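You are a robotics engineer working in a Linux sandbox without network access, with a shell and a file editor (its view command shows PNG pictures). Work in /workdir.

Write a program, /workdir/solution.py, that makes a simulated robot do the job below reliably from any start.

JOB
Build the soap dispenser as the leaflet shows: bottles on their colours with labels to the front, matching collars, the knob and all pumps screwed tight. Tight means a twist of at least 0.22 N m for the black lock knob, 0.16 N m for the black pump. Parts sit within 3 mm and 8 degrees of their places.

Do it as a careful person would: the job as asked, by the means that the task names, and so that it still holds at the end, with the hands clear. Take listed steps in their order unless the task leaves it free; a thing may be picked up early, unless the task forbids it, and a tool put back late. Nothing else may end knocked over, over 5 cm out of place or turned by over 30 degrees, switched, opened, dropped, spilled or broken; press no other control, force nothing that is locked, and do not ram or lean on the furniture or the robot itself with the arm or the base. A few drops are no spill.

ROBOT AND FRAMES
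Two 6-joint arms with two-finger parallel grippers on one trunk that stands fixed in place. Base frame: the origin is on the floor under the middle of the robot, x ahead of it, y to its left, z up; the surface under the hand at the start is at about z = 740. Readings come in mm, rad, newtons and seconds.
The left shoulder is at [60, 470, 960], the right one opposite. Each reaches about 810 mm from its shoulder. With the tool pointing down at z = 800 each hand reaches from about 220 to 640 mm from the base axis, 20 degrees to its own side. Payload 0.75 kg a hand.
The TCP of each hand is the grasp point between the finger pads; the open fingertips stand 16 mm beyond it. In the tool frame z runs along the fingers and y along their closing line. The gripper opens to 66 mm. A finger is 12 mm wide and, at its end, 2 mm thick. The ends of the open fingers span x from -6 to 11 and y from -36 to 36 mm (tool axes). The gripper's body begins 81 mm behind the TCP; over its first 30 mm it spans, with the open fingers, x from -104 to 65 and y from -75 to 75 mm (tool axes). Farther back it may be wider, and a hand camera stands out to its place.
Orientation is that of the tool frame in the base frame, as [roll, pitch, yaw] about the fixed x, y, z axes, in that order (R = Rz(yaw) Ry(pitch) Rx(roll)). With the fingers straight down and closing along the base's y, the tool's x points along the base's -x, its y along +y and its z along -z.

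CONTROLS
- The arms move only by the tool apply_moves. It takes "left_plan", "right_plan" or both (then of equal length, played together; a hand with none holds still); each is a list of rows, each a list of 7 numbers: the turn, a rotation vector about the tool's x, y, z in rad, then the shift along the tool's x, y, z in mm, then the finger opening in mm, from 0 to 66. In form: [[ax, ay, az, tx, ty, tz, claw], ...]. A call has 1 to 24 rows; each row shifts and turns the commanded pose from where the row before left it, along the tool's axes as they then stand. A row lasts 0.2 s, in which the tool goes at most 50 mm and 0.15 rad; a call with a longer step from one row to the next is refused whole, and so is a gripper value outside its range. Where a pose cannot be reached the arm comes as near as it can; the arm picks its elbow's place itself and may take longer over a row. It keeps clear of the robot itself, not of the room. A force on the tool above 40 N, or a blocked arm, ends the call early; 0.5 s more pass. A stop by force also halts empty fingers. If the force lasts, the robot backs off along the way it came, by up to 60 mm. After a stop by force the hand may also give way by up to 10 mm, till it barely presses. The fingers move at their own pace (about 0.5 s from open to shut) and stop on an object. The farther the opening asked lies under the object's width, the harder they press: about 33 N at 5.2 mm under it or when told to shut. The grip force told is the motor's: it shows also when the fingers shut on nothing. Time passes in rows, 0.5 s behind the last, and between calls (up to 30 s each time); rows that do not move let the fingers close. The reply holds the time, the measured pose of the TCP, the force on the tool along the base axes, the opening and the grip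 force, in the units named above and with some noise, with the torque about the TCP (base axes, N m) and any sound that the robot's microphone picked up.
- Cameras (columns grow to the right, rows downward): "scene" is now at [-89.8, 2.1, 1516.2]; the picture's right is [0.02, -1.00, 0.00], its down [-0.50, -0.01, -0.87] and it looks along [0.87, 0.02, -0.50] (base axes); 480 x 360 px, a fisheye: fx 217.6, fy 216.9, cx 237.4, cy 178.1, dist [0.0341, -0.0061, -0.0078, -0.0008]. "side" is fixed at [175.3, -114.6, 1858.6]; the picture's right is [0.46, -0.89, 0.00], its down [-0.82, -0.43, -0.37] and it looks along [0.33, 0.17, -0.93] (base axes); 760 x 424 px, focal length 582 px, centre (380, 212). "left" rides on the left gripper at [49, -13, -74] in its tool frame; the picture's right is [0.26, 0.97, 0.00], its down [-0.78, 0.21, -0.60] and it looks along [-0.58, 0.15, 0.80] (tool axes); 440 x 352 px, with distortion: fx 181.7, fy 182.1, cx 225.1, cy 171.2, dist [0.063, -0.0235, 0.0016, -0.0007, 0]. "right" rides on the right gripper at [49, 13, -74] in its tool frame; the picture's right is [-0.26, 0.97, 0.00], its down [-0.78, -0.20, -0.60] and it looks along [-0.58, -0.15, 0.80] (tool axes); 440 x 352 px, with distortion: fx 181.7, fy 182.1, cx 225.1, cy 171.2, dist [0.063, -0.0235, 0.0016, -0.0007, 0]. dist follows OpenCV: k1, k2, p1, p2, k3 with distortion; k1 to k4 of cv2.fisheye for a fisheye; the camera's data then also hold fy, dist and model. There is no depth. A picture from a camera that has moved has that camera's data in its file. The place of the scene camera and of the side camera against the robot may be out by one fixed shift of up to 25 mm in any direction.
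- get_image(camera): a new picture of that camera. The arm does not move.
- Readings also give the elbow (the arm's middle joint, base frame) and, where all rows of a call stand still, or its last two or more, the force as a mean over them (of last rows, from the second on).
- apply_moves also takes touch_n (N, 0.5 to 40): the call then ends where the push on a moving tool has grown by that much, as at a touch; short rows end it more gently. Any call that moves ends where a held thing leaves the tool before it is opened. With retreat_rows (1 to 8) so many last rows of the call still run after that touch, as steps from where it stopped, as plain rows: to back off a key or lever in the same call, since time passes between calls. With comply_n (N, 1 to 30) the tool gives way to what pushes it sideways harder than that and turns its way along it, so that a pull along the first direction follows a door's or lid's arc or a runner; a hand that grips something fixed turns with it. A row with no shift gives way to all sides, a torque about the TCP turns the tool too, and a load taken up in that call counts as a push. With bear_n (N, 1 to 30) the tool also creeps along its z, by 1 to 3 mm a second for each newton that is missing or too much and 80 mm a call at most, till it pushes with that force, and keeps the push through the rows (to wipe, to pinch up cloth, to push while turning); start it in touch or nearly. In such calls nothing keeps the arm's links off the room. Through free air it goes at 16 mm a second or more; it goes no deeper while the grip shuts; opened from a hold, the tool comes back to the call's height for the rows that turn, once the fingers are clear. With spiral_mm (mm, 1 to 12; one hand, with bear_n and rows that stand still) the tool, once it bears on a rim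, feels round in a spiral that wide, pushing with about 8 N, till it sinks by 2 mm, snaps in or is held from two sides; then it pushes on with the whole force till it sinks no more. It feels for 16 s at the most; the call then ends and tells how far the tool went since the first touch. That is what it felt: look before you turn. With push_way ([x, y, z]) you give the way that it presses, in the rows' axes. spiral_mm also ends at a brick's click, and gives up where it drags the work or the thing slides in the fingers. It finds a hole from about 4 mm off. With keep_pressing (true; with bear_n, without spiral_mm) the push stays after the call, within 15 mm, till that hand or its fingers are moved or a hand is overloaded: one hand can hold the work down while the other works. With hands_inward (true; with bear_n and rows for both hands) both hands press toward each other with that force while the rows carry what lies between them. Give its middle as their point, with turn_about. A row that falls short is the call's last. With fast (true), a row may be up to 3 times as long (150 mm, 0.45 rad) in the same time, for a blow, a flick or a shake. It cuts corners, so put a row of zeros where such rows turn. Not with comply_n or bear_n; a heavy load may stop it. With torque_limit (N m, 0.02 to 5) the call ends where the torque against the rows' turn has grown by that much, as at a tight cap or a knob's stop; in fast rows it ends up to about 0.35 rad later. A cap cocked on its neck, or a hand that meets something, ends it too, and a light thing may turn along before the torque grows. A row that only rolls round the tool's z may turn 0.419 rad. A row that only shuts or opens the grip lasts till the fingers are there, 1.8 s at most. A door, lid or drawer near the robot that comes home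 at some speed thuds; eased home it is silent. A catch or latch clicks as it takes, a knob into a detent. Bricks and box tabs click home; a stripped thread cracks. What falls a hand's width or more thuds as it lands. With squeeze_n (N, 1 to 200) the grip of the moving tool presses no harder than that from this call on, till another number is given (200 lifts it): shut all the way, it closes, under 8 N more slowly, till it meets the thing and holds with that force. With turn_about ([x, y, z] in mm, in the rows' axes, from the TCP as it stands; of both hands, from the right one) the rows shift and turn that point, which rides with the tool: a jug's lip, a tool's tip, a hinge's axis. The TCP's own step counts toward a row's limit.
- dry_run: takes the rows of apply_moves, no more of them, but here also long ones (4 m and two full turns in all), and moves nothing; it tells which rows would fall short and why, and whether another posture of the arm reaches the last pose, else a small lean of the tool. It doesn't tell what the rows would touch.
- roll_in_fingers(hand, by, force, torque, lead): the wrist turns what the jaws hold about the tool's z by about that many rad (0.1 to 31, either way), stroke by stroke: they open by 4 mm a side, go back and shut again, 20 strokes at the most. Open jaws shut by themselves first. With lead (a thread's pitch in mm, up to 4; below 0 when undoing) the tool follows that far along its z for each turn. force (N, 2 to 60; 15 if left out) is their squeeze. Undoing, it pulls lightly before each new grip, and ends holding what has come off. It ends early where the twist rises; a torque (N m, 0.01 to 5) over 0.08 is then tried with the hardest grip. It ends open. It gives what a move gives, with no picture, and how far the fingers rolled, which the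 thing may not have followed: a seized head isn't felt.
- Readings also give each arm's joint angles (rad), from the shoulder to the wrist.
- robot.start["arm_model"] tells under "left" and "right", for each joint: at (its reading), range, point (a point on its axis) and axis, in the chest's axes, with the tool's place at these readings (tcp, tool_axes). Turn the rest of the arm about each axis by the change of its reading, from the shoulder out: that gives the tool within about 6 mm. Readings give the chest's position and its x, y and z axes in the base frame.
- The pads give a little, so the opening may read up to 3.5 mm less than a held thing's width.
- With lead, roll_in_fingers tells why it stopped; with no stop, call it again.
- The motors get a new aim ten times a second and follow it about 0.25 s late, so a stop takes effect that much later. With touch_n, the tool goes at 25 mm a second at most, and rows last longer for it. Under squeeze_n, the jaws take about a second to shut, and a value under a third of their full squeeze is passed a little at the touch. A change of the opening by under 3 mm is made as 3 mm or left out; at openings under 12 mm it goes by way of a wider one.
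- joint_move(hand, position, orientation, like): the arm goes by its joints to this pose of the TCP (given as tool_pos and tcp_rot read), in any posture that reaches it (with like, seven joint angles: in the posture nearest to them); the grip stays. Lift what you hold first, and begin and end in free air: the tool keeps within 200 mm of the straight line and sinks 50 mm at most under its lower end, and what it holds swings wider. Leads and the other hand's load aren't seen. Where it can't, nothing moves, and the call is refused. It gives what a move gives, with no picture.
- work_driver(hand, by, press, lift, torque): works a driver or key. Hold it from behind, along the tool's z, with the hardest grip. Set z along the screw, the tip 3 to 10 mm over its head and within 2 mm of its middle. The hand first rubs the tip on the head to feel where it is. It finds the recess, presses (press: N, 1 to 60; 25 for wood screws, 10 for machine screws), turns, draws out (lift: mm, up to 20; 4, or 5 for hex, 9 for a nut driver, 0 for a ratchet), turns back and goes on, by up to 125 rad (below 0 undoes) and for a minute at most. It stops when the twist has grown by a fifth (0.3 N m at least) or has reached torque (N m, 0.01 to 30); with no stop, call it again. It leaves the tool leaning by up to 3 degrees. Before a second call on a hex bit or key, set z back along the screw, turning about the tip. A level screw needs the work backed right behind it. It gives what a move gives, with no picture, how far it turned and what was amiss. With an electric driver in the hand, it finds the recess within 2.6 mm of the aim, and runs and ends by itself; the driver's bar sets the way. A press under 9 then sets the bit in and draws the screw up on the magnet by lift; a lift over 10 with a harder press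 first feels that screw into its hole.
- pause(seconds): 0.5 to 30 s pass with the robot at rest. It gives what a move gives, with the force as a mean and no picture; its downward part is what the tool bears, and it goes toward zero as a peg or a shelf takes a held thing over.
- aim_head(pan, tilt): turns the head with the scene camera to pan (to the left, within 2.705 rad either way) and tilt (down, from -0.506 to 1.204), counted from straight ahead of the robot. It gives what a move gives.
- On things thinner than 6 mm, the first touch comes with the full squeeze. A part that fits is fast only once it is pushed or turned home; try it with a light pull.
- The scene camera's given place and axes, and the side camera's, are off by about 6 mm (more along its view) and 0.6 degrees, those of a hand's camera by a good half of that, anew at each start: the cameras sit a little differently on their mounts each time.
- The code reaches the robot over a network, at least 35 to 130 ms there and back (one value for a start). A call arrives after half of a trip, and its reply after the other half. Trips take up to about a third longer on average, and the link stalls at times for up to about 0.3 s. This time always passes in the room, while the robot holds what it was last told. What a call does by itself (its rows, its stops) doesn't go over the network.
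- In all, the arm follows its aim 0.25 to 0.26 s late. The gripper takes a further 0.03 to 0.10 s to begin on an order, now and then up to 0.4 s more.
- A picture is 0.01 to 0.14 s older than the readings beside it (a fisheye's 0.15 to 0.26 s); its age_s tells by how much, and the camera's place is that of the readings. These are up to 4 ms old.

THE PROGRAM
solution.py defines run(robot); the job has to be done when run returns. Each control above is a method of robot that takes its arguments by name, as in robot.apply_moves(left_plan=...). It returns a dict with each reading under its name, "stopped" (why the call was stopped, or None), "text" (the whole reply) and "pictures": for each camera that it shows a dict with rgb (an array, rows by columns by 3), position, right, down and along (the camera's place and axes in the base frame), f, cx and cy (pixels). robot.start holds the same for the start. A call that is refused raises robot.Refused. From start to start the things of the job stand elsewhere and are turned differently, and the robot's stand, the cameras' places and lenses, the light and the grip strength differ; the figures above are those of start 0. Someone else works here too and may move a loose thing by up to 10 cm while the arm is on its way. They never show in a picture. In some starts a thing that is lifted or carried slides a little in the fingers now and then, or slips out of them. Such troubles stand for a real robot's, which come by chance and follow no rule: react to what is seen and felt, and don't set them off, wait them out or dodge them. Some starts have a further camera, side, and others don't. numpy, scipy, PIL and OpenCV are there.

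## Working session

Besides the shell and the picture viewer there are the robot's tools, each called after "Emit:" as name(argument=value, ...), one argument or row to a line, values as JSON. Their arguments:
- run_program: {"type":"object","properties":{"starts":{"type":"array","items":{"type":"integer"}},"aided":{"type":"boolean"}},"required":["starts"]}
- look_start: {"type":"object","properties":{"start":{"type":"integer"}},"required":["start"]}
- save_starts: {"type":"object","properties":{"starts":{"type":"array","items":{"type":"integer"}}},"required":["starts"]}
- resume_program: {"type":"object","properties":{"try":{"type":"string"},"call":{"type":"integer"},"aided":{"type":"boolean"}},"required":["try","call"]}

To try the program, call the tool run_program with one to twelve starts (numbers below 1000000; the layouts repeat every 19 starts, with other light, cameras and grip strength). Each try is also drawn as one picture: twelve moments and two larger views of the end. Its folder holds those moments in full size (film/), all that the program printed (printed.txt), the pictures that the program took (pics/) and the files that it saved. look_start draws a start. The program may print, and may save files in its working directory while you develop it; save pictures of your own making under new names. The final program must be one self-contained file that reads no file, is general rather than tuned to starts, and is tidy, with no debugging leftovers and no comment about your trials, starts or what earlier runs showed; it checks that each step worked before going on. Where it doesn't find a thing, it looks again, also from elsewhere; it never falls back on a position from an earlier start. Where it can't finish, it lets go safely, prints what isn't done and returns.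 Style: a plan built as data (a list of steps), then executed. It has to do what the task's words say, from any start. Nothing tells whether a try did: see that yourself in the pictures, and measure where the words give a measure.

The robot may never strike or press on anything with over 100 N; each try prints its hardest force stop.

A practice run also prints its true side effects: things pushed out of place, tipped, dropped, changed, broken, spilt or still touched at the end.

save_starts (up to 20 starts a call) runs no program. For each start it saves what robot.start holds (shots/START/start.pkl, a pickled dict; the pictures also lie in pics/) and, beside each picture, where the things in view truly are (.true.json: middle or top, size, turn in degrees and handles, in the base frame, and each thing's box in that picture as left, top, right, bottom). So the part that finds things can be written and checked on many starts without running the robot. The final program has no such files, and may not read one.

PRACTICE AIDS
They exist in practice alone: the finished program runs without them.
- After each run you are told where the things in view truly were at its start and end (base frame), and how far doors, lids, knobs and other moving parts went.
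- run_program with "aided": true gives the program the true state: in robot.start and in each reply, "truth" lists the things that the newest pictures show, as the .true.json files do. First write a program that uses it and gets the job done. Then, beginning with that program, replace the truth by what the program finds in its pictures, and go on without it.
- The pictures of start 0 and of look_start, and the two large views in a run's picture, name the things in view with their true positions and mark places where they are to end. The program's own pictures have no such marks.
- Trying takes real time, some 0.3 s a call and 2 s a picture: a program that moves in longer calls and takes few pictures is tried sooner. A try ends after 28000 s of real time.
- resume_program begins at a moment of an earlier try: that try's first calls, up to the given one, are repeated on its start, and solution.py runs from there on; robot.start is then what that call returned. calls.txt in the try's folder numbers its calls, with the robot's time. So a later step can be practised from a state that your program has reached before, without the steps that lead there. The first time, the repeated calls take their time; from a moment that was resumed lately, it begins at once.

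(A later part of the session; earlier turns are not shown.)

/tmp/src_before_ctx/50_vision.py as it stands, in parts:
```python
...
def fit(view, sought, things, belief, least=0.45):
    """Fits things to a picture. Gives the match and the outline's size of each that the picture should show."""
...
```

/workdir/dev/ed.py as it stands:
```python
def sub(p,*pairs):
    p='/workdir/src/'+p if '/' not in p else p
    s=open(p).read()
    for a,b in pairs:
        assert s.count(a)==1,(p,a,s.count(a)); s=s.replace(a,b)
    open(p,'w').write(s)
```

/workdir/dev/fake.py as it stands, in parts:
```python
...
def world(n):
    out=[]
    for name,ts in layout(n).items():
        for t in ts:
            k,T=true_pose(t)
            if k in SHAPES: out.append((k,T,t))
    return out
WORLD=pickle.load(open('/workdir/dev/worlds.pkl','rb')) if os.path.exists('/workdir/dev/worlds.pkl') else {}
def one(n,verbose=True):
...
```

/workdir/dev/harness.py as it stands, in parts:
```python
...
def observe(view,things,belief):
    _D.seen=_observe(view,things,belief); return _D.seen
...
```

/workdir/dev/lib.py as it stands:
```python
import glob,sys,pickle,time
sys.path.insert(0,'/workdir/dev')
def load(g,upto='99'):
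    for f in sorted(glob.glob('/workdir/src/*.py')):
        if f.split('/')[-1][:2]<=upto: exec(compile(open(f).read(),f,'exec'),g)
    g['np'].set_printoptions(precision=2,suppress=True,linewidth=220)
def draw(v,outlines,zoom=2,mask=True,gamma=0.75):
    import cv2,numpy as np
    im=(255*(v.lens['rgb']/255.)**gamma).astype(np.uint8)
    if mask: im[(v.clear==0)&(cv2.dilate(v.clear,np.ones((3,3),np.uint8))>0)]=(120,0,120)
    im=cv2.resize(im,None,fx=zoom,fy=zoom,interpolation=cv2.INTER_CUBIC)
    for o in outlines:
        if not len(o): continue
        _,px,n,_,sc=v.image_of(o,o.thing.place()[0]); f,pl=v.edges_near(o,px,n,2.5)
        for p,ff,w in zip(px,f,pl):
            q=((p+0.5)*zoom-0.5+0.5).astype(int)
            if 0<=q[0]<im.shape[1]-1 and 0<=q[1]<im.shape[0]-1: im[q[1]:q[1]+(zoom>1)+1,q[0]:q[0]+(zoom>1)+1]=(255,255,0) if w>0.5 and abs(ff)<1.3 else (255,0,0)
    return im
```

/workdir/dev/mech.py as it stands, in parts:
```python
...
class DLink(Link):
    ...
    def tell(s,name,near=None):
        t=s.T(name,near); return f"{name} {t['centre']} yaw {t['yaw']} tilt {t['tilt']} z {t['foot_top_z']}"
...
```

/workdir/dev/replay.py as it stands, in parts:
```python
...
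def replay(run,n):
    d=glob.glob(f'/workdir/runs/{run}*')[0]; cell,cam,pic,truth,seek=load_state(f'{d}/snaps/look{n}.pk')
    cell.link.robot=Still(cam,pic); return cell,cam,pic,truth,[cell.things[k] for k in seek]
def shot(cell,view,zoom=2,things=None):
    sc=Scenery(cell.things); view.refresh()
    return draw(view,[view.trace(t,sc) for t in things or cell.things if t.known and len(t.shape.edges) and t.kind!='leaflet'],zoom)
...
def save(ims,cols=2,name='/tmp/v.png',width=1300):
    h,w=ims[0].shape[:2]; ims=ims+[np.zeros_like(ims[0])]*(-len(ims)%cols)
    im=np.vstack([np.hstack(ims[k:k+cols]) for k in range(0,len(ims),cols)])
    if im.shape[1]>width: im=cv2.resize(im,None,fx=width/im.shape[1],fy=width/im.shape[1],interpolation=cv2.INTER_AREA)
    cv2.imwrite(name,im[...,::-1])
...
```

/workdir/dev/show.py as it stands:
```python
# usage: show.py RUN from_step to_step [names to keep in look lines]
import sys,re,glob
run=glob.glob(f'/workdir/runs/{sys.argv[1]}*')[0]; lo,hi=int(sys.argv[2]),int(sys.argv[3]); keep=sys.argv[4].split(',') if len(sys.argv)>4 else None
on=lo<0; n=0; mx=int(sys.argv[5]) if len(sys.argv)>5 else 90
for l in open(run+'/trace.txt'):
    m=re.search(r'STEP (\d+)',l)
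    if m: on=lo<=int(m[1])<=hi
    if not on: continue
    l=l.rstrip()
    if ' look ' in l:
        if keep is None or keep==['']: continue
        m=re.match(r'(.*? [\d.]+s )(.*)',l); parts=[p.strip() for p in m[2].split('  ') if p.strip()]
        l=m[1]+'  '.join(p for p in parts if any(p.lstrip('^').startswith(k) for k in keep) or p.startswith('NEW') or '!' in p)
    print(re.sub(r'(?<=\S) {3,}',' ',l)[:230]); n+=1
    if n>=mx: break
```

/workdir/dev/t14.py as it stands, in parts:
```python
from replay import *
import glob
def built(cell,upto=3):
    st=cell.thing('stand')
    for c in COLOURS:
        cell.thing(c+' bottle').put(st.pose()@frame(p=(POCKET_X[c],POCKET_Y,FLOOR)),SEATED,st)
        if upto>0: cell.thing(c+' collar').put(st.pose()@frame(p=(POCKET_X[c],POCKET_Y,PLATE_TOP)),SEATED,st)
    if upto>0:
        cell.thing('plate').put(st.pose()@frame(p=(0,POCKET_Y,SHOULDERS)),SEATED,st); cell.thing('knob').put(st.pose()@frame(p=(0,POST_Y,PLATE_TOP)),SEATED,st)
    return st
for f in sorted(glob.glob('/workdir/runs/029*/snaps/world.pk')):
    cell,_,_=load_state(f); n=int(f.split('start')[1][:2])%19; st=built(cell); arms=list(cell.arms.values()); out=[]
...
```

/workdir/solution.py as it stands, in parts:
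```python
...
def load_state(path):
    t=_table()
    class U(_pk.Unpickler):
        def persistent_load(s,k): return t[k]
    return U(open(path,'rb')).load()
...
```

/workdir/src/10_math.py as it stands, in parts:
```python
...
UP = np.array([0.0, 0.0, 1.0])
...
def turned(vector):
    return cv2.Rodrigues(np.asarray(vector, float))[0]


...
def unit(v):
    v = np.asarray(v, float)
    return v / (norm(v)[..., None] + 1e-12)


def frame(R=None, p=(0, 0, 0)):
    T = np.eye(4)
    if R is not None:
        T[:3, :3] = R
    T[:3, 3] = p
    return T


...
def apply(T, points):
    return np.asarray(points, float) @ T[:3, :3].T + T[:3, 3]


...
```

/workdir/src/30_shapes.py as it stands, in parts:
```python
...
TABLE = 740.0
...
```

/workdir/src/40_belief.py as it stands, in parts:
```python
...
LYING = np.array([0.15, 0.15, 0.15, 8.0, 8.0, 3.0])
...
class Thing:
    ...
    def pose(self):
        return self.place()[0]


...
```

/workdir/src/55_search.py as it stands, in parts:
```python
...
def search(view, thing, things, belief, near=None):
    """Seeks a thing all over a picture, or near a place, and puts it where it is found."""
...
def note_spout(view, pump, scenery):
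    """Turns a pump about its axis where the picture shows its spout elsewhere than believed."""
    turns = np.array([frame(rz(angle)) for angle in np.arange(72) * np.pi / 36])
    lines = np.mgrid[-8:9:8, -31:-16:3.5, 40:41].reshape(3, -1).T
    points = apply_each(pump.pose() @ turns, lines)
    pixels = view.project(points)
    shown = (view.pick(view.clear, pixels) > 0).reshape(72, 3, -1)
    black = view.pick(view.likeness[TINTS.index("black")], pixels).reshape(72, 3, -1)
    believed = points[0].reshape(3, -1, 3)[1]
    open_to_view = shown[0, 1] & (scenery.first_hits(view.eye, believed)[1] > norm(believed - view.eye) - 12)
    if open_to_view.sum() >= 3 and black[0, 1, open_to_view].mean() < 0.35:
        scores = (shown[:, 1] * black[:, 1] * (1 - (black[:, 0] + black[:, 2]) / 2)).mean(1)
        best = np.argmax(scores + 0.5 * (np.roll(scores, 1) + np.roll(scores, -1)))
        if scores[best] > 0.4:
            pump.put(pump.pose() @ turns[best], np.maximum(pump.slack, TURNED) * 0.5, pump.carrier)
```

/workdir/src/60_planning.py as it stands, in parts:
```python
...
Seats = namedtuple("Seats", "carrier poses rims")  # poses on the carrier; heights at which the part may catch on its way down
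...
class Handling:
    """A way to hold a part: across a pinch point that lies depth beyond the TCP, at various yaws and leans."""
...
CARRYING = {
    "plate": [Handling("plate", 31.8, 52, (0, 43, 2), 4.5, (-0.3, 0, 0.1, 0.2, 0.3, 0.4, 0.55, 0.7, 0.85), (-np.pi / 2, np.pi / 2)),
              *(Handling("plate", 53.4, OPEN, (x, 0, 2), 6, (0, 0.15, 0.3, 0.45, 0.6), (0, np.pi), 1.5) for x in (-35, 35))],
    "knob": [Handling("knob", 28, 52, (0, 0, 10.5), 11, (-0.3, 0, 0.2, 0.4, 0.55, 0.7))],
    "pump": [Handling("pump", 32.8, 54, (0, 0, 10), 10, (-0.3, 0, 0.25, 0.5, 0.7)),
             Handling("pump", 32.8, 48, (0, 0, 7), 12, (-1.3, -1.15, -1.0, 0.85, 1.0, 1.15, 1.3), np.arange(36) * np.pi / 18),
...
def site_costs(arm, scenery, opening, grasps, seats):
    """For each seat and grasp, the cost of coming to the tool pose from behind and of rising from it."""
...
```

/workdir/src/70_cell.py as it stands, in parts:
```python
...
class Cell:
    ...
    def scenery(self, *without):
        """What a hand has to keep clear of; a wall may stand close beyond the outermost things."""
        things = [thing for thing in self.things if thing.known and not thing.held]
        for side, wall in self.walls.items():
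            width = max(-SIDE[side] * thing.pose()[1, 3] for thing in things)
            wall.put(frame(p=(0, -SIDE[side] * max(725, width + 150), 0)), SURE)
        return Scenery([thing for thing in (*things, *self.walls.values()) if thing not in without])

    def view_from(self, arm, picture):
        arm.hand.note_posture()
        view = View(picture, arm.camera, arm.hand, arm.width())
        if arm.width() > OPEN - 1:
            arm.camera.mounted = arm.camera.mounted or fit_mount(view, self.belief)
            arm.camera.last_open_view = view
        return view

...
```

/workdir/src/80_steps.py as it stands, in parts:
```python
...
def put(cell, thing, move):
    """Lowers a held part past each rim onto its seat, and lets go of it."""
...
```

Emit:
run_program(
  starts=[57,65,66,74],
  aided=true,
)

```text
start 57: the program ran to its end; ended at 387 s after 237 calls; force stops 0; side effects: none; picture: runs/030_start57/film.png
truly, at the start (base frame, mm): dispenser stand middle [512.0, 19.0, 804.0], turned 83.0 degrees; orange shampoo bottle middle [556.0, 390.0, 803.0], turned -86.0 degrees; green conditioner bottle middle [493.0, 213.0, 803.0], turned -87.0 degrees; blue shower gel bottle middle [641.0, 324.0, 803.0], turned 127.0 degrees; lock plate middle [358.0, 0.0, 756.0], turned -94.0 degrees; orange collar middle [388.0, 288.0, 744.0], turned -49.0 degrees; green collar middle [317.0, 329.0, 744.0], turned -71.0 degrees; blue collar middle [317.0, 204.0, 744.0], turned 24.0 degrees; black lock knob middle [404.0, -207.0, 749.0], turned -93.0 degrees; black pump middle [511.0, -213.0, 754.0], turned -90.0 degrees; black pump middle [526.0, -326.0, 823.0], turned -76.0 degrees; black pump middle [557.0, -442.0, 758.0], turned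 -105.0 degrees; oak plate rest middle [337.0, 2.0, 747.0], turned -94.0 degrees; leaflet middle [719.0, 13.0, 873.0], turned -85.0 degrees
truly, at the end (base frame, mm): dispenser stand middle [512.0, 19.0, 804.0], turned 83.0 degrees; orange shampoo bottle middle [539.0, -60.0, 829.0], turned 60.0 degrees; green conditioner bottle middle [493.0, 213.0, 803.0], turned -87.0 degrees; blue shower gel bottle middle [641.0, 324.0, 803.0], turned 127.0 degrees; lock plate middle [358.0, 0.0, 756.0], turned -94.0 degrees; orange collar middle [388.0, 288.0, 744.0], turned -49.0 degrees; green collar middle [317.0, 329.0, 744.0], turned -71.0 degrees; blue collar middle [317.0, 204.0, 744.0], turned 24.0 degrees; black lock knob middle [404.0, -207.0, 749.0], turned -93.0 degrees; black pump middle [531.0, -62.0, 855.0], turned -74.0 degrees; black pump middle [526.0, -326.0, 823.0], turned -76.0 degrees; black pump middle [557.0, -442.0, 758.0], turned -105.0 degrees
While trying to screw the pump of the orange bottle tight: the fingers missed the pump.
While trying to screw the pump of the orange bottle tight: the fingers missed the pump.
While trying to screw the pump of the orange bottle tight: the fingers missed the pump.
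While trying to screw the pump of the orange bottle tight: the fingers missed the pump.
While trying to screw the pump of the orange bottle tight: the fingers missed the pump.
While trying to screw the pump of the orange bottle tight: the fingers missed the pump.
While trying to screw the pump of the orange bottle tight: the fingers missed the pump.
While trying to screw the pump of the orange bottle tight: the fingers missed the pump.
While trying to screw the pump of the orange bottle tight: the fingers missed the pump.
While trying to screw the pump of the orange bottle tight: the fingers missed the pump.
Giving up: it was not possible to screw the pump of the orange bottle tight. Not done: screw the pump of the orange bottle tight

start 65: the program ran to its end; ended at 267 s after 136 calls; force stops 0; side effects: none; picture: runs/030_start65/film.png
truly, at the start (base frame, mm): dispenser stand middle [389.0, -99.0, 804.0], turned -87.0 degrees; orange shampoo bottle middle [519.0, 372.0, 803.0], turned -111.0 degrees; green conditioner bottle middle [448.0, 175.0, 803.0], turned -134.0 degrees; blue shower gel bottle middle [460.0, 270.0, 803.0], turned -113.0 degrees; lock plate middle [246.0, -94.0, 756.0], turned -92.0 degrees; orange collar middle [235.0, 245.0, 744.0], turned -95.0 degrees; green collar middle [340.0, 280.0, 744.0], turned -81.0 degrees; blue collar middle [356.0, 132.0, 744.0], turned -90.0 degrees; black lock knob middle [342.0, -300.0, 749.0], turned -76.0 degrees; black pump middle [458.0, -277.0, 749.0], turned -125.0 degrees; black pump middle [446.0, -397.0, 823.0], turned -81.0 degrees; black pump middle [450.0, -470.0, 823.0], turned -73.0 degrees; oak plate rest middle [225.0, -93.0, 747.0], turned -92.0 degrees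; oak pump rack middle [454.0, -396.0, 794.0], turned -87.0 degrees; leaflet middle [684.0, -1.0, 873.0], turned -85.0 degrees
truly, at the end (base frame, mm): dispenser stand middle [389.0, -99.0, 804.0], turned -87.0 degrees; orange shampoo bottle middle [519.0, 372.0, 803.0], turned -111.0 degrees; green conditioner bottle middle [448.0, 175.0, 803.0], turned -134.0 degrees; blue shower gel bottle middle [377.0, -185.0, 813.0], turned -87.0 degrees; lock plate middle [246.0, -94.0, 756.0], turned -92.0 degrees; orange collar middle [235.0, 245.0, 744.0], turned -95.0 degrees; green collar middle [340.0, 280.0, 744.0], turned -81.0 degrees; blue collar middle [356.0, 132.0, 744.0], turned -90.0 degrees; black lock knob middle [342.0, -300.0, 749.0], turned -76.0 degrees; black pump middle [458.0, -277.0, 749.0], turned -125.0 degrees; black pump middle [446.0, -397.0, 823.0], turned -81.0 degrees; black pump middle [450.0, -470.0, 823.0], turned -73.0 degrees; oak pump rack middle [454.0, -396.0, 794.0], turned -87.0 degrees
While trying to set a pump into the blue bottle: no hand can get at the pump.
While trying to set a pump into the blue bottle: no hand can get at the pump.
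While trying to set a pump into the blue bottle: no hand can get at the pump.
While trying to set a pump into the blue bottle: no hand can get at the pump.
While trying to set a pump into the blue bottle: no hand can get at the pump.
While trying to set a pump into the blue bottle: no hand can get at the pump.
While trying to set a pump into the blue bottle: no hand can get at the pump.
While trying to set a pump into the blue bottle: no hand can get at the pump.
While trying to set a pump into the blue bottle: no hand can get at the pump.
While trying to set a pump into the blue bottle: no hand can get at the pump.
Giving up: it was not possible to set a pump into the blue bottle. Not done: set a pump into the blue bottle; screw the pump of the blue bottle tight

start 66: the program ran to its end; ended at 252 s after 135 calls; force stops 0; side effects: none; picture: runs/030_start66/film.png
truly, at the start (base frame, mm): dispenser stand middle [409.0, -41.0, 804.0], turned 102.0 degrees; orange shampoo bottle middle [375.0, 398.0, 803.0], turned -102.0 degrees; green conditioner bottle middle [523.0, 189.0, 803.0], turned -80.0 degrees; blue shower gel bottle middle [427.0, 280.0, 803.0], turned 103.0 degrees; lock plate middle [228.0, -95.0, 756.0], turned -96.0 degrees; orange collar middle [218.0, 134.0, 744.0], turned -74.0 degrees; green collar middle [319.0, 255.0, 744.0], turned -11.0 degrees; blue collar middle [292.0, 168.0, 744.0], turned -104.0 degrees; black lock knob middle [321.0, -242.0, 749.0], turned -94.0 degrees; black pump middle [431.0, -281.0, 823.0], turned -79.0 degrees; black pump middle [457.0, -350.0, 823.0], turned -63.0 degrees; black pump middle [516.0, -503.0, 754.0], turned -116.0 degrees; oak plate rest middle [207.0, -93.0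, 747.0], turned -96.0 degrees; oak pump rack middle [464.0, -346.0, 794.0], turned -69.0 degrees; leaflet middle [687.0, 20.0, 873.0], turned -94.0 degrees
truly, at the end (base frame, mm): dispenser stand middle [409.0, -41.0, 804.0], turned 102.0 degrees; orange shampoo bottle middle [443.0, -120.0, 813.0], turned 100.0 degrees; green conditioner bottle middle [523.0, 189.0, 803.0], turned -80.0 degrees; blue shower gel bottle middle [427.0, 280.0, 803.0], turned 103.0 degrees; lock plate middle [228.0, -95.0, 756.0], turned -96.0 degrees; orange collar middle [218.0, 134.0, 744.0], turned -74.0 degrees; green collar middle [319.0, 255.0, 744.0], turned -11.0 degrees; blue collar middle [292.0, 168.0, 744.0], turned -104.0 degrees; black lock knob middle [321.0, -242.0, 749.0], turned -94.0 degrees; black pump middle [431.0, -281.0, 823.0], turned -79.0 degrees; black pump middle [457.0, -350.0, 823.0], turned -63.0 degrees; black pump middle [449.0, -114.0, 838.0], turned 138.0 degrees; oak pump rack middle [464.0, -346.0, 794.0], turned -69.0 degrees
The dispenser is built.

start 74: the program ran to its end; ended at 311 s after 176 calls; force stops 0; side effects: none; picture: runs/030_start74/film.png
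truly, at the start (base frame, mm): dispenser stand middle [538.0, -5.0, 804.0], turned -96.0 degrees; orange shampoo bottle middle [661.0, 314.0, 803.0], turned 70.0 degrees; green conditioner bottle middle [609.0, 211.0, 803.0], turned -110.0 degrees; blue shower gel bottle middle [505.0, 201.0, 803.0], turned -85.0 degrees; lock plate middle [368.0, 20.0, 756.0], turned -84.0 degrees; orange collar middle [403.0, 303.0, 744.0], turned -84.0 degrees; green collar middle [312.0, 268.0, 744.0], turned -118.0 degrees; blue collar middle [399.0, 188.0, 744.0], turned -43.0 degrees; black lock knob middle [411.0, -156.0, 749.0], turned -173.0 degrees; black pump middle [503.0, -224.0, 823.0], turned -95.0 degrees; black pump middle [508.0, -298.0, 823.0], turned -79.0 degrees; black pump middle [536.0, -473.0, 754.0], turned -114.0 degrees; oak plate rest middle [346.0, 18.0, 747.0], turned -84.0 degrees; oak pump rack middle [517.0, -297.0, 794.0], turned -85.0 degrees
truly, at the end (base frame, mm): dispenser stand middle [538.0, -5.0, 804.0], turned -96.0 degrees; orange shampoo bottle middle [661.0, 314.0, 803.0], turned 70.0 degrees; green conditioner bottle middle [609.0, 211.0, 803.0], turned -110.0 degrees; blue shower gel bottle middle [513.0, -88.0, 813.0], turned -97.0 degrees; lock plate middle [368.0, 20.0, 756.0], turned -84.0 degrees; orange collar middle [403.0, 303.0, 744.0], turned -84.0 degrees; green collar middle [312.0, 268.0, 744.0], turned -118.0 degrees; blue collar middle [399.0, 188.0, 744.0], turned -43.0 degrees; black lock knob middle [411.0, -156.0, 749.0], turned -173.0 degrees; black pump middle [503.0, -224.0, 823.0], turned -95.0 degrees; black pump middle [508.0, -298.0, 823.0], turned -79.0 degrees; black pump middle [513.0, -79.0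, 838.0], turned 177.0 degrees
The dispenser is built.
```

```bash
cd /workdir; python3 dev/show.py 030_start57 0 14 pump,orbo 60; echo; python3 dev/show.py 030_start66 13 13 pump 50
```

```text
#21 t81 STEP 0 stand the orange bottle on its colour
#21 t81  plan orange bottle left h0 cost 4.8 lean 0.00 via [480. 320.]
#23 t86 look l take 0.3s orbo 0.96/127 (0,4,0|1)  pump 0.77/64 (4,2,1|-0 t91:90)  pump 0.83/27 (6,3,2|0 t91:90)  pump 0.97/30 (6,10,1|-51 t2:0)
#25 t89 look l take 0.3s orbo 0.99/143 (-1,4,0|1)  pump 0.74/66 (4,2,1|-0 t91:90)  pump 0.87/33 (6,3,2|0 t91:90)
#27 t91 settle [2] True off 0.6 9mrad z -1.1 q3 1.33
#28 t92 grip [1] 0 -> 22.8 F(6,-1,-1) grip 33.3
#30 t94 look l take 0.3s ^orbo 0.95/109 (-1,5,-1|1)  pump 0.75/19 (4,2,1|-0 t91:90)  pump 0.89/28 (7,3,1|0 t91:90)
#30 t94  plan orange bottle left h0 cost 4.9 lean -0.00 via [480. 320.]
#32 t99 look l put 0.3s ^orbo 0.92/111 (-1,3,-0|0)
#34 t102 look l put 0.2s ^orbo 0.87/111 (-1,4,-1|1)
#36 t104 grip [1] 50 -> 49.9 F(-1,1,1) grip 0.0
#38 t106 look l put>confirm 0.2s orbo 0.96/134 (-1,3,1|1)
#38 t106 put [8] off (-0.5,0.6,0.0) turn (-0.0,0.0,-0.3)
#38 t106  plan orange bottle left h0 cost 1.7 lean 0.80
#40 t111 look l take 0.3s orbo 0.89/125 (-1,3,1|1)  pump 0.02/16 (4,3,0|-0 t91:90)  pump 0.87/16 (6,3,1|0 t91:90)  pump 0.87/22 (6,11,0|-51 t2:0)
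#42 t113 look l take 0.3s orbo 0.77/129 (-0,3,1|1)  pump 0.92/25 (6,11,1|-50 t2:0)
#43 t115 settle [1] True off 0.2 8mrad z 0.9 q3 1.97
#44 t116 grip [1] 0 -> 22.8 F(6,0,-1) grip 32.8
#46 t117 look l take 0.3s ^orbo 0.92/101 (-1,3,1|1)
#46 t117  plan orange bottle left h0 cost 0.8 lean 0.81
#48 t123 look l put 0.3s ^orbo 0.86/98 (2,5,0|-1)  pump 1.00/15 (4,3,0|-0 t91:90)  pump 1.00/8 (6,4,1|0 t91:90)  pump 1.00/30 (5,12,0|-50)
#49 t124 settle [1] True off 2.8 7mrad z 6.1 q3 0.95
#50 t124 look l put>aim 0.3s ^orbo 0.86/100 (2,5,1|0)  pump 0.88/15 (4,3,0|-0 t91:90)  pump 0.88/8 (6,4,1|0 t91:90)  pump 1.00/32 (5,12,0|-50)
#51 t125 settle [1] True off 0.3 7mrad z 5.4 q3 0.94
#52 t127 lower [1] True (-2.5,3.2,-14.0) F(-3,4,2) w 22.8
#54 t128 look l put 0.2s ^orbo 0.89/99 (2,5,1|0)  pump 0.85/36 (4,4,0|-0 t91:90)
#56 t130 grip [1] 50 -> 49.9 F(-7,9,0) grip 0.1
#58 t132 look l put>confirm 0.2s orbo 0.93/118 (2,4,0|0)  pump 0.85/38 (3,3,0|-0 t91:90)  pump 0.86/14 (6,4,1|0 t91:90)  pump 0.89/33 (6,12,0|-50)
#58 t132 put [12] off (0.4,-0.3,0.6) turn (0.1,-0.1,0.2)
#58 t132 STEP 13 set a pump into the orange bottle
#58 t132  plan pump right h1 cost 1.8 lean 1.00
#62 t144 look r take 0.3s orbo 0.58/23 (0,3,-0|-0)  pump 0.96/104 (4,3,0|-0 t91:90)  pump 0.00/10 (6,12,0|-50)
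#64 t146 look r take 1.2s pump 0.54/124 (4,4,0|-0 t91:90)
#65 t148 settle [1] True off 0.7 4mrad z 0.1 q3 1.74
#66 t150 grip [1] 0 -> 31.7 F(-4,-4,2) grip 33.1
#68 t151 look r take 0.2s orbo 0.55/11 (0,3,-0|-0)  ^pump 0.80/105 (4,3,-0|0 t89:89)  pump 0.00/16 (6,12,0|-50)
#68 t151  plan pump right h1 cost 0.0 lean 0.98
#71 t159 look r put 0.2s ^pump 0.92/70 (2,4,2|3)
#73 t161 settle [2] True off 3.1 13mrad z 9.6 q3 1.20
#74 t161 look r put>aim 0.2s ^pump 0.91/74 (2,5,2|2 t2:1)
#75 t162 settle [1] True off 0.9 10mrad z 10.0 q3 1.20
#76 t164 lower [1] True (-1.1,-2.3,-11.1) F(-3,-4,1) w 31.7
#77 t166 settle [1] True off 1.1 7mrad z 9.4 q3 1.28
#78 t166 look r put>aim 0.2s orbo 0.96/78 (2,4,-0|-0)  ^pump 0.88/82 (4,4,-1|2)
#79 t167 settle [1] True off 0.1 10mrad z 6.0 q3 1.29
#80 t169 lower [1] True (-1.0,-1.4,-14.0) F(-5,-8,1) w 31.7
#81 t170 settle [1] True off 0.1 7mrad z 10.2 q3 1.28
#82 t170 look r put>aim 0.2s orbo 0.87/89 (2,4,-0|-0)  ^pump 0.94/77 (3,3,-0|3)
#82 t170 settle [0] True off 0.3 10mrad z 10.5 q3 1.28
#83 t172 lower [1] True (0.9,0.0,-8.0) F(-4,-6,7) w 31.7
#84 t172 look r put 0.2s orbo 0.95/67 (4,4,-0|0)  ^pump 0.96/70 (3,4,-1|2 t2:0)
#86 t174 grip [1] 48 -> 47.8 F(-1,-1,1) grip 0.1
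#88 t175 look r put>confirm 0.2s orbo 0.99/67 (3,3,-0|0)  pump 0.97/83 (3,4,-0|3)  pump 0.77/13 (7,4,1|0 t91:90)  pump 0.92/87 (6,12,0|-49)
#88 t175 put [20] off (0.2,-0.6,0.4) turn (0.1,-0.1,0.0)
#88 t175 STEP 14 screw the pump of the orange bottle tight
#88 t175  strokes right lean 0.6 span 2.4
#90 t181 look r tighten 0.3s orbo 0.99/68 (3,3,-0|0)  pump 0.93/81 (3,4,-1|1)
#94 t185 settle [4] True off 0.6 3mrad z 0.5 q3 1.05
#95 t187 grip [1] 0 -> 21.8 F(10,6,-1) grip 33.0
#96 t190 on [1] True 1.98 made 1.96 twist 0.15 lead 24 w 21.8

#46 t115 STEP 13 set a pump into the orange bottle
#46 t115  plan pump right h2 cost 8.4 lean -1.90 via [ 380. -400.]
#49 t128 look r take 0.2s pump 0.62/138 (12,-3,1|-0 t91:90)
#51 t130 look r take 1.0s pump 0.47/145 (12,-3,1|-0 t91:90)
#53 t132 settle [2] True off 0.8 5mrad z -1.5 q3 1.35
#54 t133 grip [1] 0 -> 12.5 F(1,-0,0) grip 26.5
#56 t135 look r take 0.2s ^pump 0.80/126 (12,-3,1|-0 t89:89)
#56 t135  plan pump right h2 cost 4.2 lean -1.88 via [ 380. -400.]
#58 t142 look r put 0.8s ^pump 0.84/129 (12,-2,0|-0 t88:88)  pump 0.00/16 (19,10,-1|-117)  pump 0.00/15 (12,-4,-0|6)
#60 t144 look r put 0.7s ^pump 0.77/127 (12,-3,-0|-0 t87:87)  pump 0.00/14 (19,10,-1|-117)  pump 0.00/8 (12,-4,-0|6)
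#62 t147 grip [1] 26 -> 25.5 F(-3,1,2) grip 0.1
#64 t148 look r put>confirm 1.1s pump 0.77/143 (11,-2,-1|-0 t90:90)  pump 0.00/21 (19,10,-1|-117)  pump 0.00/10 (12,-4,-0|6)
#64 t148 put [8] off (-1.3,2.3,1.6) turn (1.0,-2.5,3.4)
#64 t148  plan pump right h1 cost 1.0 lean 1.00
#67 t158 look r take 0.8s pump 0.98/109 (12,-3,-0|-0 t90:90)  pump 0.00/23 (19,10,-1|-117)  pump 0.00/22 (12,-4,-0|6)
#69 t160 look r take 0.2s pump 0.61/127 (12,-2,0|0 t90:90)
#70 t161 settle [1] True off 0.6 22mrad z 0.5 q3 2.23
#71 t163 grip [1] 0 -> 31.9 F(-3,-1,3) grip 25.7
#73 t164 look r take 0.2s ^pump 0.90/103 (12,-3,1|-0 t90:90)  pump 0.00/20 (19,10,-1|-117)
#73 t164  plan pump right h1 cost 0.0 lean 1.01
#76 t172 look r put 0.2s ^pump 0.80/104 (14,-2,-0|-8)  pump 0.85/48 (19,10,-1|-115)  pump 0.98/44 (12,-3,-0|5)
#77 t173 settle [1] True off 1.4 3mrad z 7.9 q3 1.46
#78 t173  SPOUT turned 100.0
#78 t173 look r put>aim 0.2s ^pump 0.80/104 (14,-3,0|-7)  pump 0.78/49 (10,-1,-1|-15)  pump 0.94/71 (12,-3,-0|4)
#78 t173 settle [0] True off 1.2 6mrad z 8.0 q3 1.46
#79 t175 lower [1] True (-1.9,-3.6,-15.7) F(-2,-4,1) w 31.5
#80 t177 settle [1] True off 1.3 5mrad z 4.8 q3 1.54
#81 t177 look r put>aim 0.2s ^pump 0.83/94 (14,-3,-0|-8)  pump 1.00/42 (10,-2,-1|-10)  pump 0.94/64 (12,-3,-1|3)
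#81 t177 settle [0] True off 1.5 5mrad z 4.5 q3 1.54
#82 t179 lower [1] True (-1.6,-2.4,-12.2) F(-1,-1,1) w 31.5
#83 t180 settle [1] True off 1.1 7mrad z 7.8 q3 1.55
#84 t180 look r put>aim 0.2s ^pump 0.89/73 (14,-2,0|-7)  pump 0.78/36 (11,-2,-1|-11)  pump 0.81/75 (12,-3,-0|3)
#87 t182 settle [3] True off 0.7 14mrad z 7.8 q3 1.55
#88 t184 lower [1] True (0.1,-0.8,-7.5) F(-2,-2,7) w 31.5
#89 t184 look r put 0.2s ^pump 0.85/68 (14,-2,-0|-7)  pump 0.95/11 (11,-2,-1|-10)  pump 1.00/74 (12,-3,-0|3)
#91 t186 grip [1] 48 -> 48.3 F(2,2,0) grip 0.0
#93 t187 look r put>confirm 0.3s pump 1.00/80 (13,-3,-0|-8)  pump 0.99/33 (11,-2,-1|-9)  pump 0.95/59 (12,-3,-0|2)
#93 t187 put [20] off (0.3,-0.1,0.2) turn (0.1,0.1,0.0)
```

View /workdir/runs/030_start57/film.png

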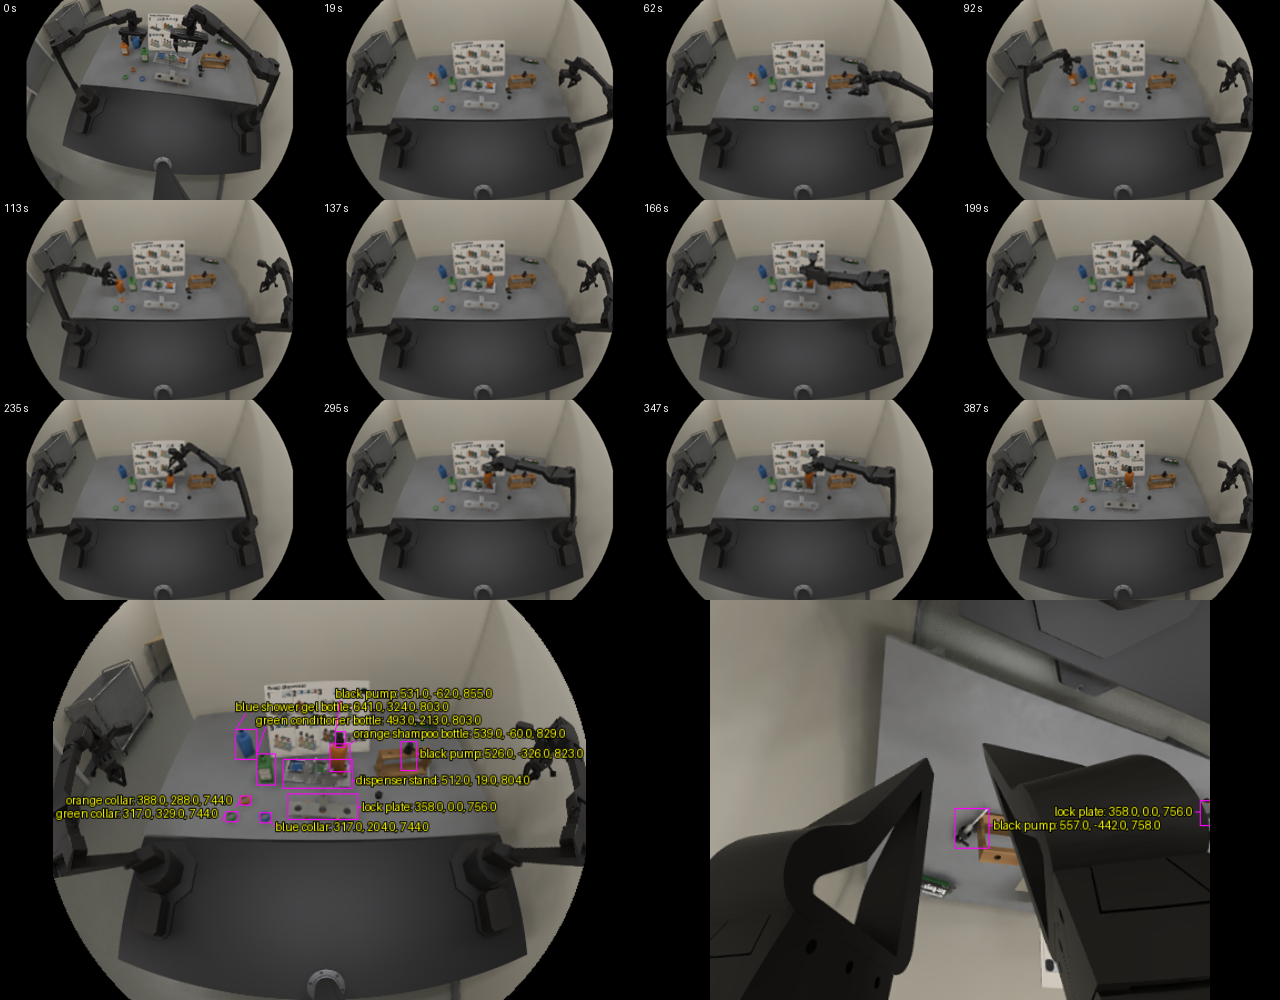

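```bash
cd /workdir; python3 dev/show.py 030_start57 14 14 pump,orbo 42 | tail -36 | cut -c1-150; python3 dev/show.py 030_start65 13 13 pump,stan 8; ls runs/030_start65/snaps | tr '\n' ' ' | cut -c1-600
```

```text
#98 t193 grip [1] 66.0 -> 66.0 F(-5,-6,-2) grip 0.1
#100 t199 on [1] True -2.39 made -2.37 twist -0.43 lead -6 w 66.0
#101 t199 look r tighten 0.3s orbo 0.92/87 (2,3,-0|0)  pump 0.88/73 (2,4,-0|-1)
#107 t205 settle [6] False off 0.3 4mrad z -3.3 q3 0.58
#108 t206 grip [1] 0 -> 21.8 F(-1,-2,-1) grip 32.8
#109 t211 on [1] True 2.40 made 2.38 twist 0.18 lead 14 w 21.8
#111 t214 grip [1] 66.0 -> 65.5 F(-5,-7,-1) grip 0.0
#113 t217 on [1] True -0.70 made -0.68 twist -0.28 lead -10 w 65.5
#114 t217 look r tighten 0.2s orbo 0.99/63 (3,3,-0|1)  pump 0.92/73 (3,4,-1|2)
#116 t220 settle [2] True off 0.4 22mrad z 1.1 q3 1.25
#117 t221 grip [1] 0 -> 21.8 F(-3,-3,2) grip 32.9
#118 t223 on [1] True 0.72 made 0.71 twist 0.15 lead 17 w 21.8
#120 t225 grip [1] 66.0 -> 65.5 F(-2,-2,-1) grip 0.1
#122 t231 on [1] True -2.39 made -2.36 twist -0.45 lead -9 w 65.5
#123 t231 look r tighten 0.3s orbo 0.85/100 (2,4,-0|1)  pump 0.93/84 (2,5,-1|1)
#128 t236 settle [5] True off 1.3 7mrad z 2.9 q3 0.58
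#129 t237 grip [1] 0 -> 21.8 F(1,1,-0) grip 32.8
#130 t242 on [1] True 2.40 made 2.38 twist 0.15 lead 7 w 21.8
#132 t245 grip [1] 66.0 -> 65.8 F(-3,-4,-1) grip 0.0
#134 t248 on [1] True -0.79 made -0.77 twist -0.13 lead -4 w 65.8
#135 t248 look r tighten 0.3s orbo 0.88/75 (3,3,-0|2)  pump 0.90/83 (3,4,-0|1)
#138 t252 settle [3] True off 0.9 3mrad z 0.1 q3 1.25
#139 t253 grip [1] 0 -> 21.8 F(-1,0,0) grip 32.6
#140 t255 on [1] True 0.80 made 0.80 twist 0.16 lead 22 w 21.8
#142 t258 grip [1] 66.0 -> 66.0 F(-2,-2,-1) grip 0.1
#144 t264 on [1] True -2.40 made -2.37 twist 0.13 lead -11 w 66.0
#145 t264 look r tighten 0.3s orbo 0.86/107 (3,3,-0|2)  pump 0.89/73 (2,4,-1|-1)
#151 t269 settle [6] False off 0.5 4mrad z 0.0 q3 0.59
#152 t271 grip [1] 0 -> 21.8 F(15,9,0) grip 32.4
#153 t275 on [1] True 2.40 made 2.39 twist 0.12 lead 15 w 21.8
#155 t278 grip [1] 66.0 -> 66.0 F(-5,-8,-2) grip 0.0
#157 t281 on [1] True -0.73 made -0.72 twist -0.16 lead -5 w 66.0
#158 t281 look r tighten 1.6s orbo 0.05/59 (0,3,-16|53)  pump 0.09/73 (-0,4,-17|-3)
#160 t286 settle [2] True off 0.8 7mrad z 0.4 q3 1.24
#161 t287 grip [1] 0 -> 3.6 F(-3,-3,1) grip 33.0
#161 t287  TROUBLE the fingers missed the pump
#43 t108 STEP 13 set a pump into the blue bottle
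#47 t118 look r inspect 1.7s stan 0.67/133 (5,-2,-1|1)  pump 1.00/25 (9,7,0|-69)  pump 0.38/124 (22,13,7|0 t93:83)
#49 t123 look r inspect 0.8s stan 0.72/136 (5,-2,-1|1)  pump 0.38/125 (22,13,7|0 t93:83)
#51 t128  SPOUT turned 65.0
#51 t128 look r inspect 0.7s stan 0.43/11 (5,-0,-1|0)  pump 0.52/121 (14,5,-1|-0 t91:83)
#51 t128  TROUBLE no hand can get at the pump
#53 t131 grip [1] 66.0 -> 66.0 F(5,2,-0) grip 0.1
#56 t135 look r inspect 0.8s stan 0.64/70 (3,-0,-1|2)  pump 0.73/51 (9,6,0|-69)  pump 0.73/109 (14,3,1|-0 t93:83)
look10.pk look101.pk look103.pk look105.pk look110.pk look112.pk look114.pk look119.pk look12.pk look121.pk look123.pk look128.pk look130.pk look132.pk look15.pk look18.pk look20.pk look22.pk look24.pk look26.pk look31.pk look33.pk look35.pk look39.pk look4.pk look43.pk look47.pk look49.pk look51.pk look56.pk look58.pk look6.pk look60.pk look65.pk look67.pk look69.pk look74.pk look76.pk look78.pk look8.pk look83.pk look85.pk look87.pk look92.pk look94.pk look96.pk step0.pk step13.pk 
```

```bash
cd /workdir/dev; python3 replay.py 030_start65:47 030_start65:51 030_start65:56 030_start65:132 | cut -c1-250
```

```text
030_start65 47 1.7s rack 0.94/113 (6,-1,0|0)  blbo 0.39/69 (7,-1,-0|1)  stan 0.67/133 (5,-2,-1|1)  pump 1.00/25 (9,7,0|-69)  pump 0.38/124 (22,13,7|0 t93:83)
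030_start65 51 0.7s rack 0.94/84 (6,-2,0|1)  stan 0.43/11 (5,-0,-1|0)  pump 0.52/121 (14,5,-1|-0 t91:83)  knob 1.00/42 (6,-3,-0|0)
030_start65 56 0.6s rack 0.97/125 (6,-2,0|0)  blbo 0.26/47 (6,0,-0|2)  stan 0.64/70 (3,-0,-1|2)  pump 0.73/51 (9,6,0|-69)  pump 0.73/109 (14,3,1|-0 t93:83)
030_start65 132 0.2s rack 0.97/85 (5,-4,1|0)  stan 0.32/14 (4,-3,-1|1)  pump 0.73/105 (13,2,1|-0 t89:83)  knob 1.00/41 (5,-4,-0|-0)
```

View /tmp/v.png

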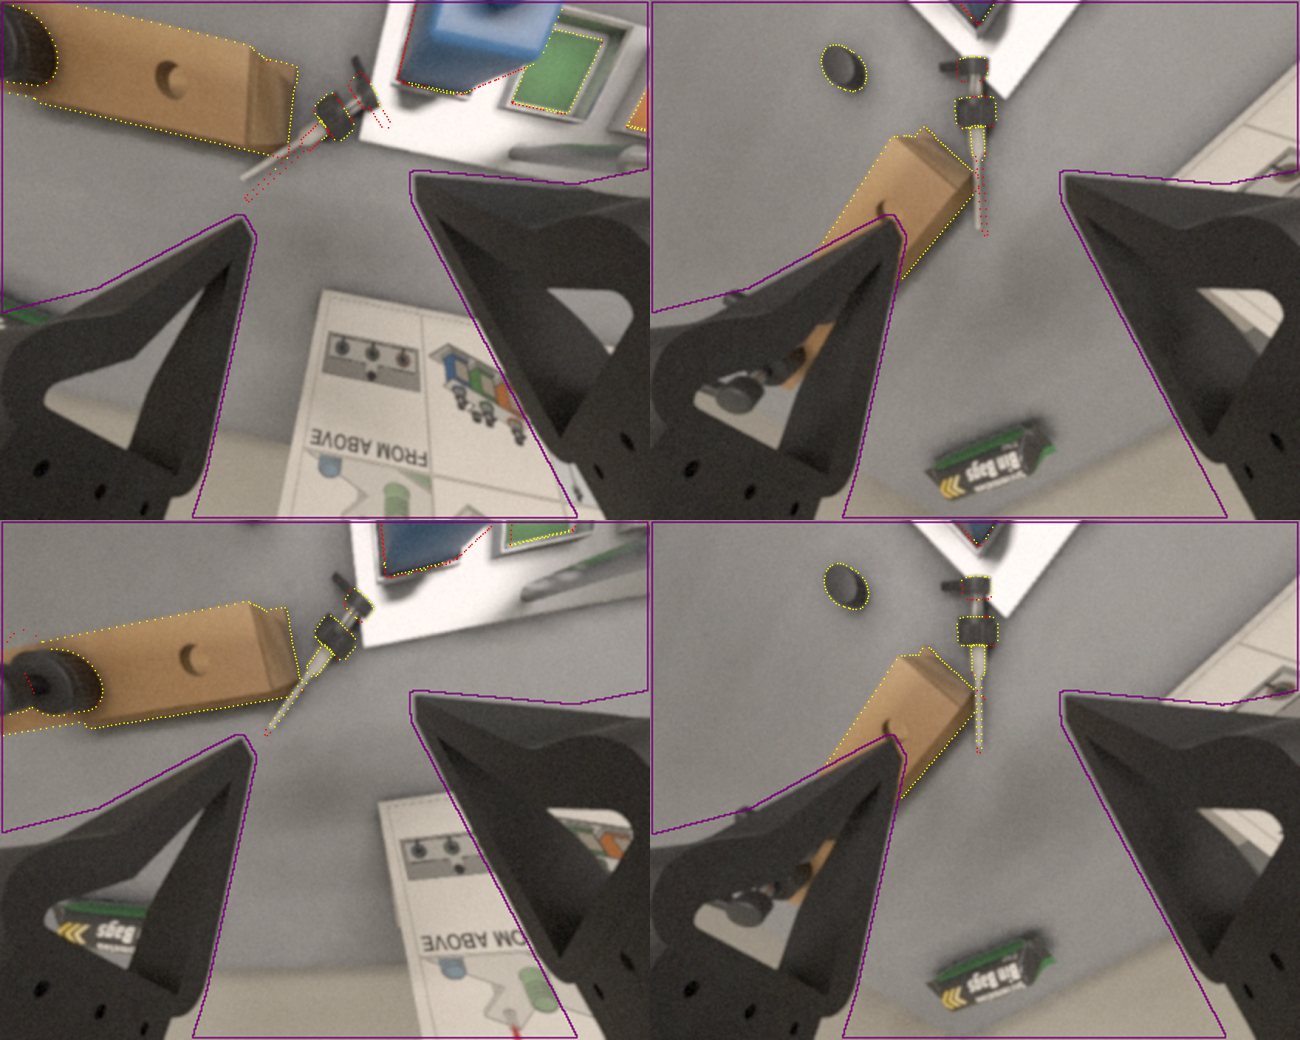

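```bash
cd /workdir/dev; cat > t15.py <<'EOF'
from replay import *
exec(open('t14.py').read().split('for f in')[0].split('import glob')[1])
np.set_printoptions(precision=2,suppress=True,linewidth=200)
def cases():
    cell,cam,pic,truth,_=replay('030_start65',132); t=next(t for t in cell.things if t.kind=='pump' and t.carrier is None)
    P=t.pose(); c=apply(P,[0,0,9]); ax=unit(np.cross(UP,P[:3,2])); R=turned(ax*(np.radians(83)-np.arccos(P[2,2]))); P=frame(R,c-R@c)@P; P[2,3]+=756.4-apply(P,[0,0,9])[2]; t.put(P,LYING)
    yield 8,cell,t
    cell,_,_=load_state('/workdir/runs/030_start57/snaps/step13.pk'); t=max((t for t in cell.things if t.kind=='pump' and t.carrier is None),key=lambda t:t.pose()[0,3])
    yield 0,cell,t
    for s in (47,55,49):
        cell,_,_=load_state(f'/workdir/runs/029_start{s}/snaps/world.pk'); yield s%19,cell,next(t for t in cell.things if t.kind=='pump' and t.carrier is None)
W=pickle.load(open('worlds.pkl','rb'))
for n,cell,t in cases():
    arm=cell.arms['right']; print(n,'pump at',t.pose()[:3,3],'axis',t.pose()[:3,2],'spout',-t.pose()[:3,1])
    if n in (0,8): W[n]=[e for e in W[n] if e[0] not in('pump','rack')]+[(x.kind,x.pose(),x.carrier is not None) for x in cell.things if x.kind in('pump','rack')]
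    H=CARRYING['pump'][1:]+[Handling('pump',5,20,(0,0,z),10,(-2.2,-1.9,-1.57,-1.25,-0.9,0.9,1.25,1.57,1.9,2.2)) for z in (-50,-70,-88)]
    for b in (0,1):
        if b: built(cell)
        else:
            for x in cell.things:
                if 'bottle' in x.kind: x.known=False
        sc=cell.scenery(t); print('  built',b,[ (site_costs(arm,sc,h.opening,h.grasps,Seats(None,t.pose()[None],(0,)))[0]).min().round(1) for h in H])
pickle.dump(W,open('worlds.pkl','wb'))
EOF
python3 t15.py | sed 's/np.float64//g'
```

```text
8 pump at [ 452.3  -259.12  755.3 ] axis [-0.69  0.71  0.12] spout [ 0.09  0.25 -0.96]
  built 0 [(0.0), (inf), (inf), (inf), (inf)]
  built 1 [(inf), (inf), (inf), (inf), (inf)]
0 pump at [ 584.97 -452.67  756.75] axis [ 0.97 -0.25 -0.02] spout [0.25 0.94 0.24]
  built 0 [(8.4), (0.4), (inf), (inf), (0.2)]
  built 1 [(8.4), (0.4), (inf), (inf), (0.2)]
9 pump at [ 509.94 -485.97  757.04] axis [-0.9   0.43  0.  ] spout [-0.42 -0.87 -0.27]Traceback (most recent call last):
  File "/workdir/dev/t15.py", line 22, in <module>
    sc=cell.scenery(t); print('  built',b,[ (site_costs(arm,sc,h.opening,h.grasps,Seats(None,t.pose()[None],(0,)))[0]).min().round(1) for h in H])
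  File "/workdir/src/70_cell.py", line 38, in scenery
    for side, wall in self.walls.items():
                      ^^^^^^^^^^
AttributeError: 'Cell' object has no attribute 'walls'
```

```bash
cd /workdir/dev; cat > /tmp/e3.py <<'EOF'
import sys; sys.path.insert(0,'/workdir/dev')
from ed import sub
sub('55_search.py',('''        scores = (shown[:, 1] * black[:, 1] * (1 - (black[:, 0] + black[:, 2]) / 2)).mean(1)
''','''        scores = (shown[:, 1] * black[:, 1] * (1 - (black[:, 0] + black[:, 2]) / 2)).mean(1) * (points[..., 2].min(1) > TABLE - 8)
'''))
EOF
python3 /tmp/e3.py; cat > t16.py <<'EOF'
from replay import *
ims=[]
for n in (47,49,51,56):
    cell,cam,pic,truth,_=replay('030_start65',n); arm=cell.arms[cam]; t=next(t for t in cell.things if t.kind=='pump' and t.carrier is None)
    view=cell.view_from(arm,pic); t.known=False; observe(view,cell.things,cell.belief)
    TG=try_guess
    def try_guess(*a):
        m,p=TG(*a); print('   ',round(m,2),p[:3,3].round(),p[:3,2].round(2),(-p[:3,1]).round(2)); return m,p
    t0=time.time(); ok=search(view,t,cell.things,cell.belief); try_guess=TG
    print(n,ok,round(time.time()-t0,1))
    if ok: print(tell(cell,fit(view,[t],cell.things,cell.belief),truth))
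    ims.append(shot(cell,view,3)[:480,300:950])
save(ims,2)
EOF
python3 t16.py
```

```text
47 True 3.9
pump 0.78/118 (6,-3,2|0 t83:83)
49 True 4.2
pump 0.77/113 (6,-3,2|0 t83:83)
51 False 3.9
56 True 4.0
pump 0.86/113 (5,-3,-0|0 t83:83)
```

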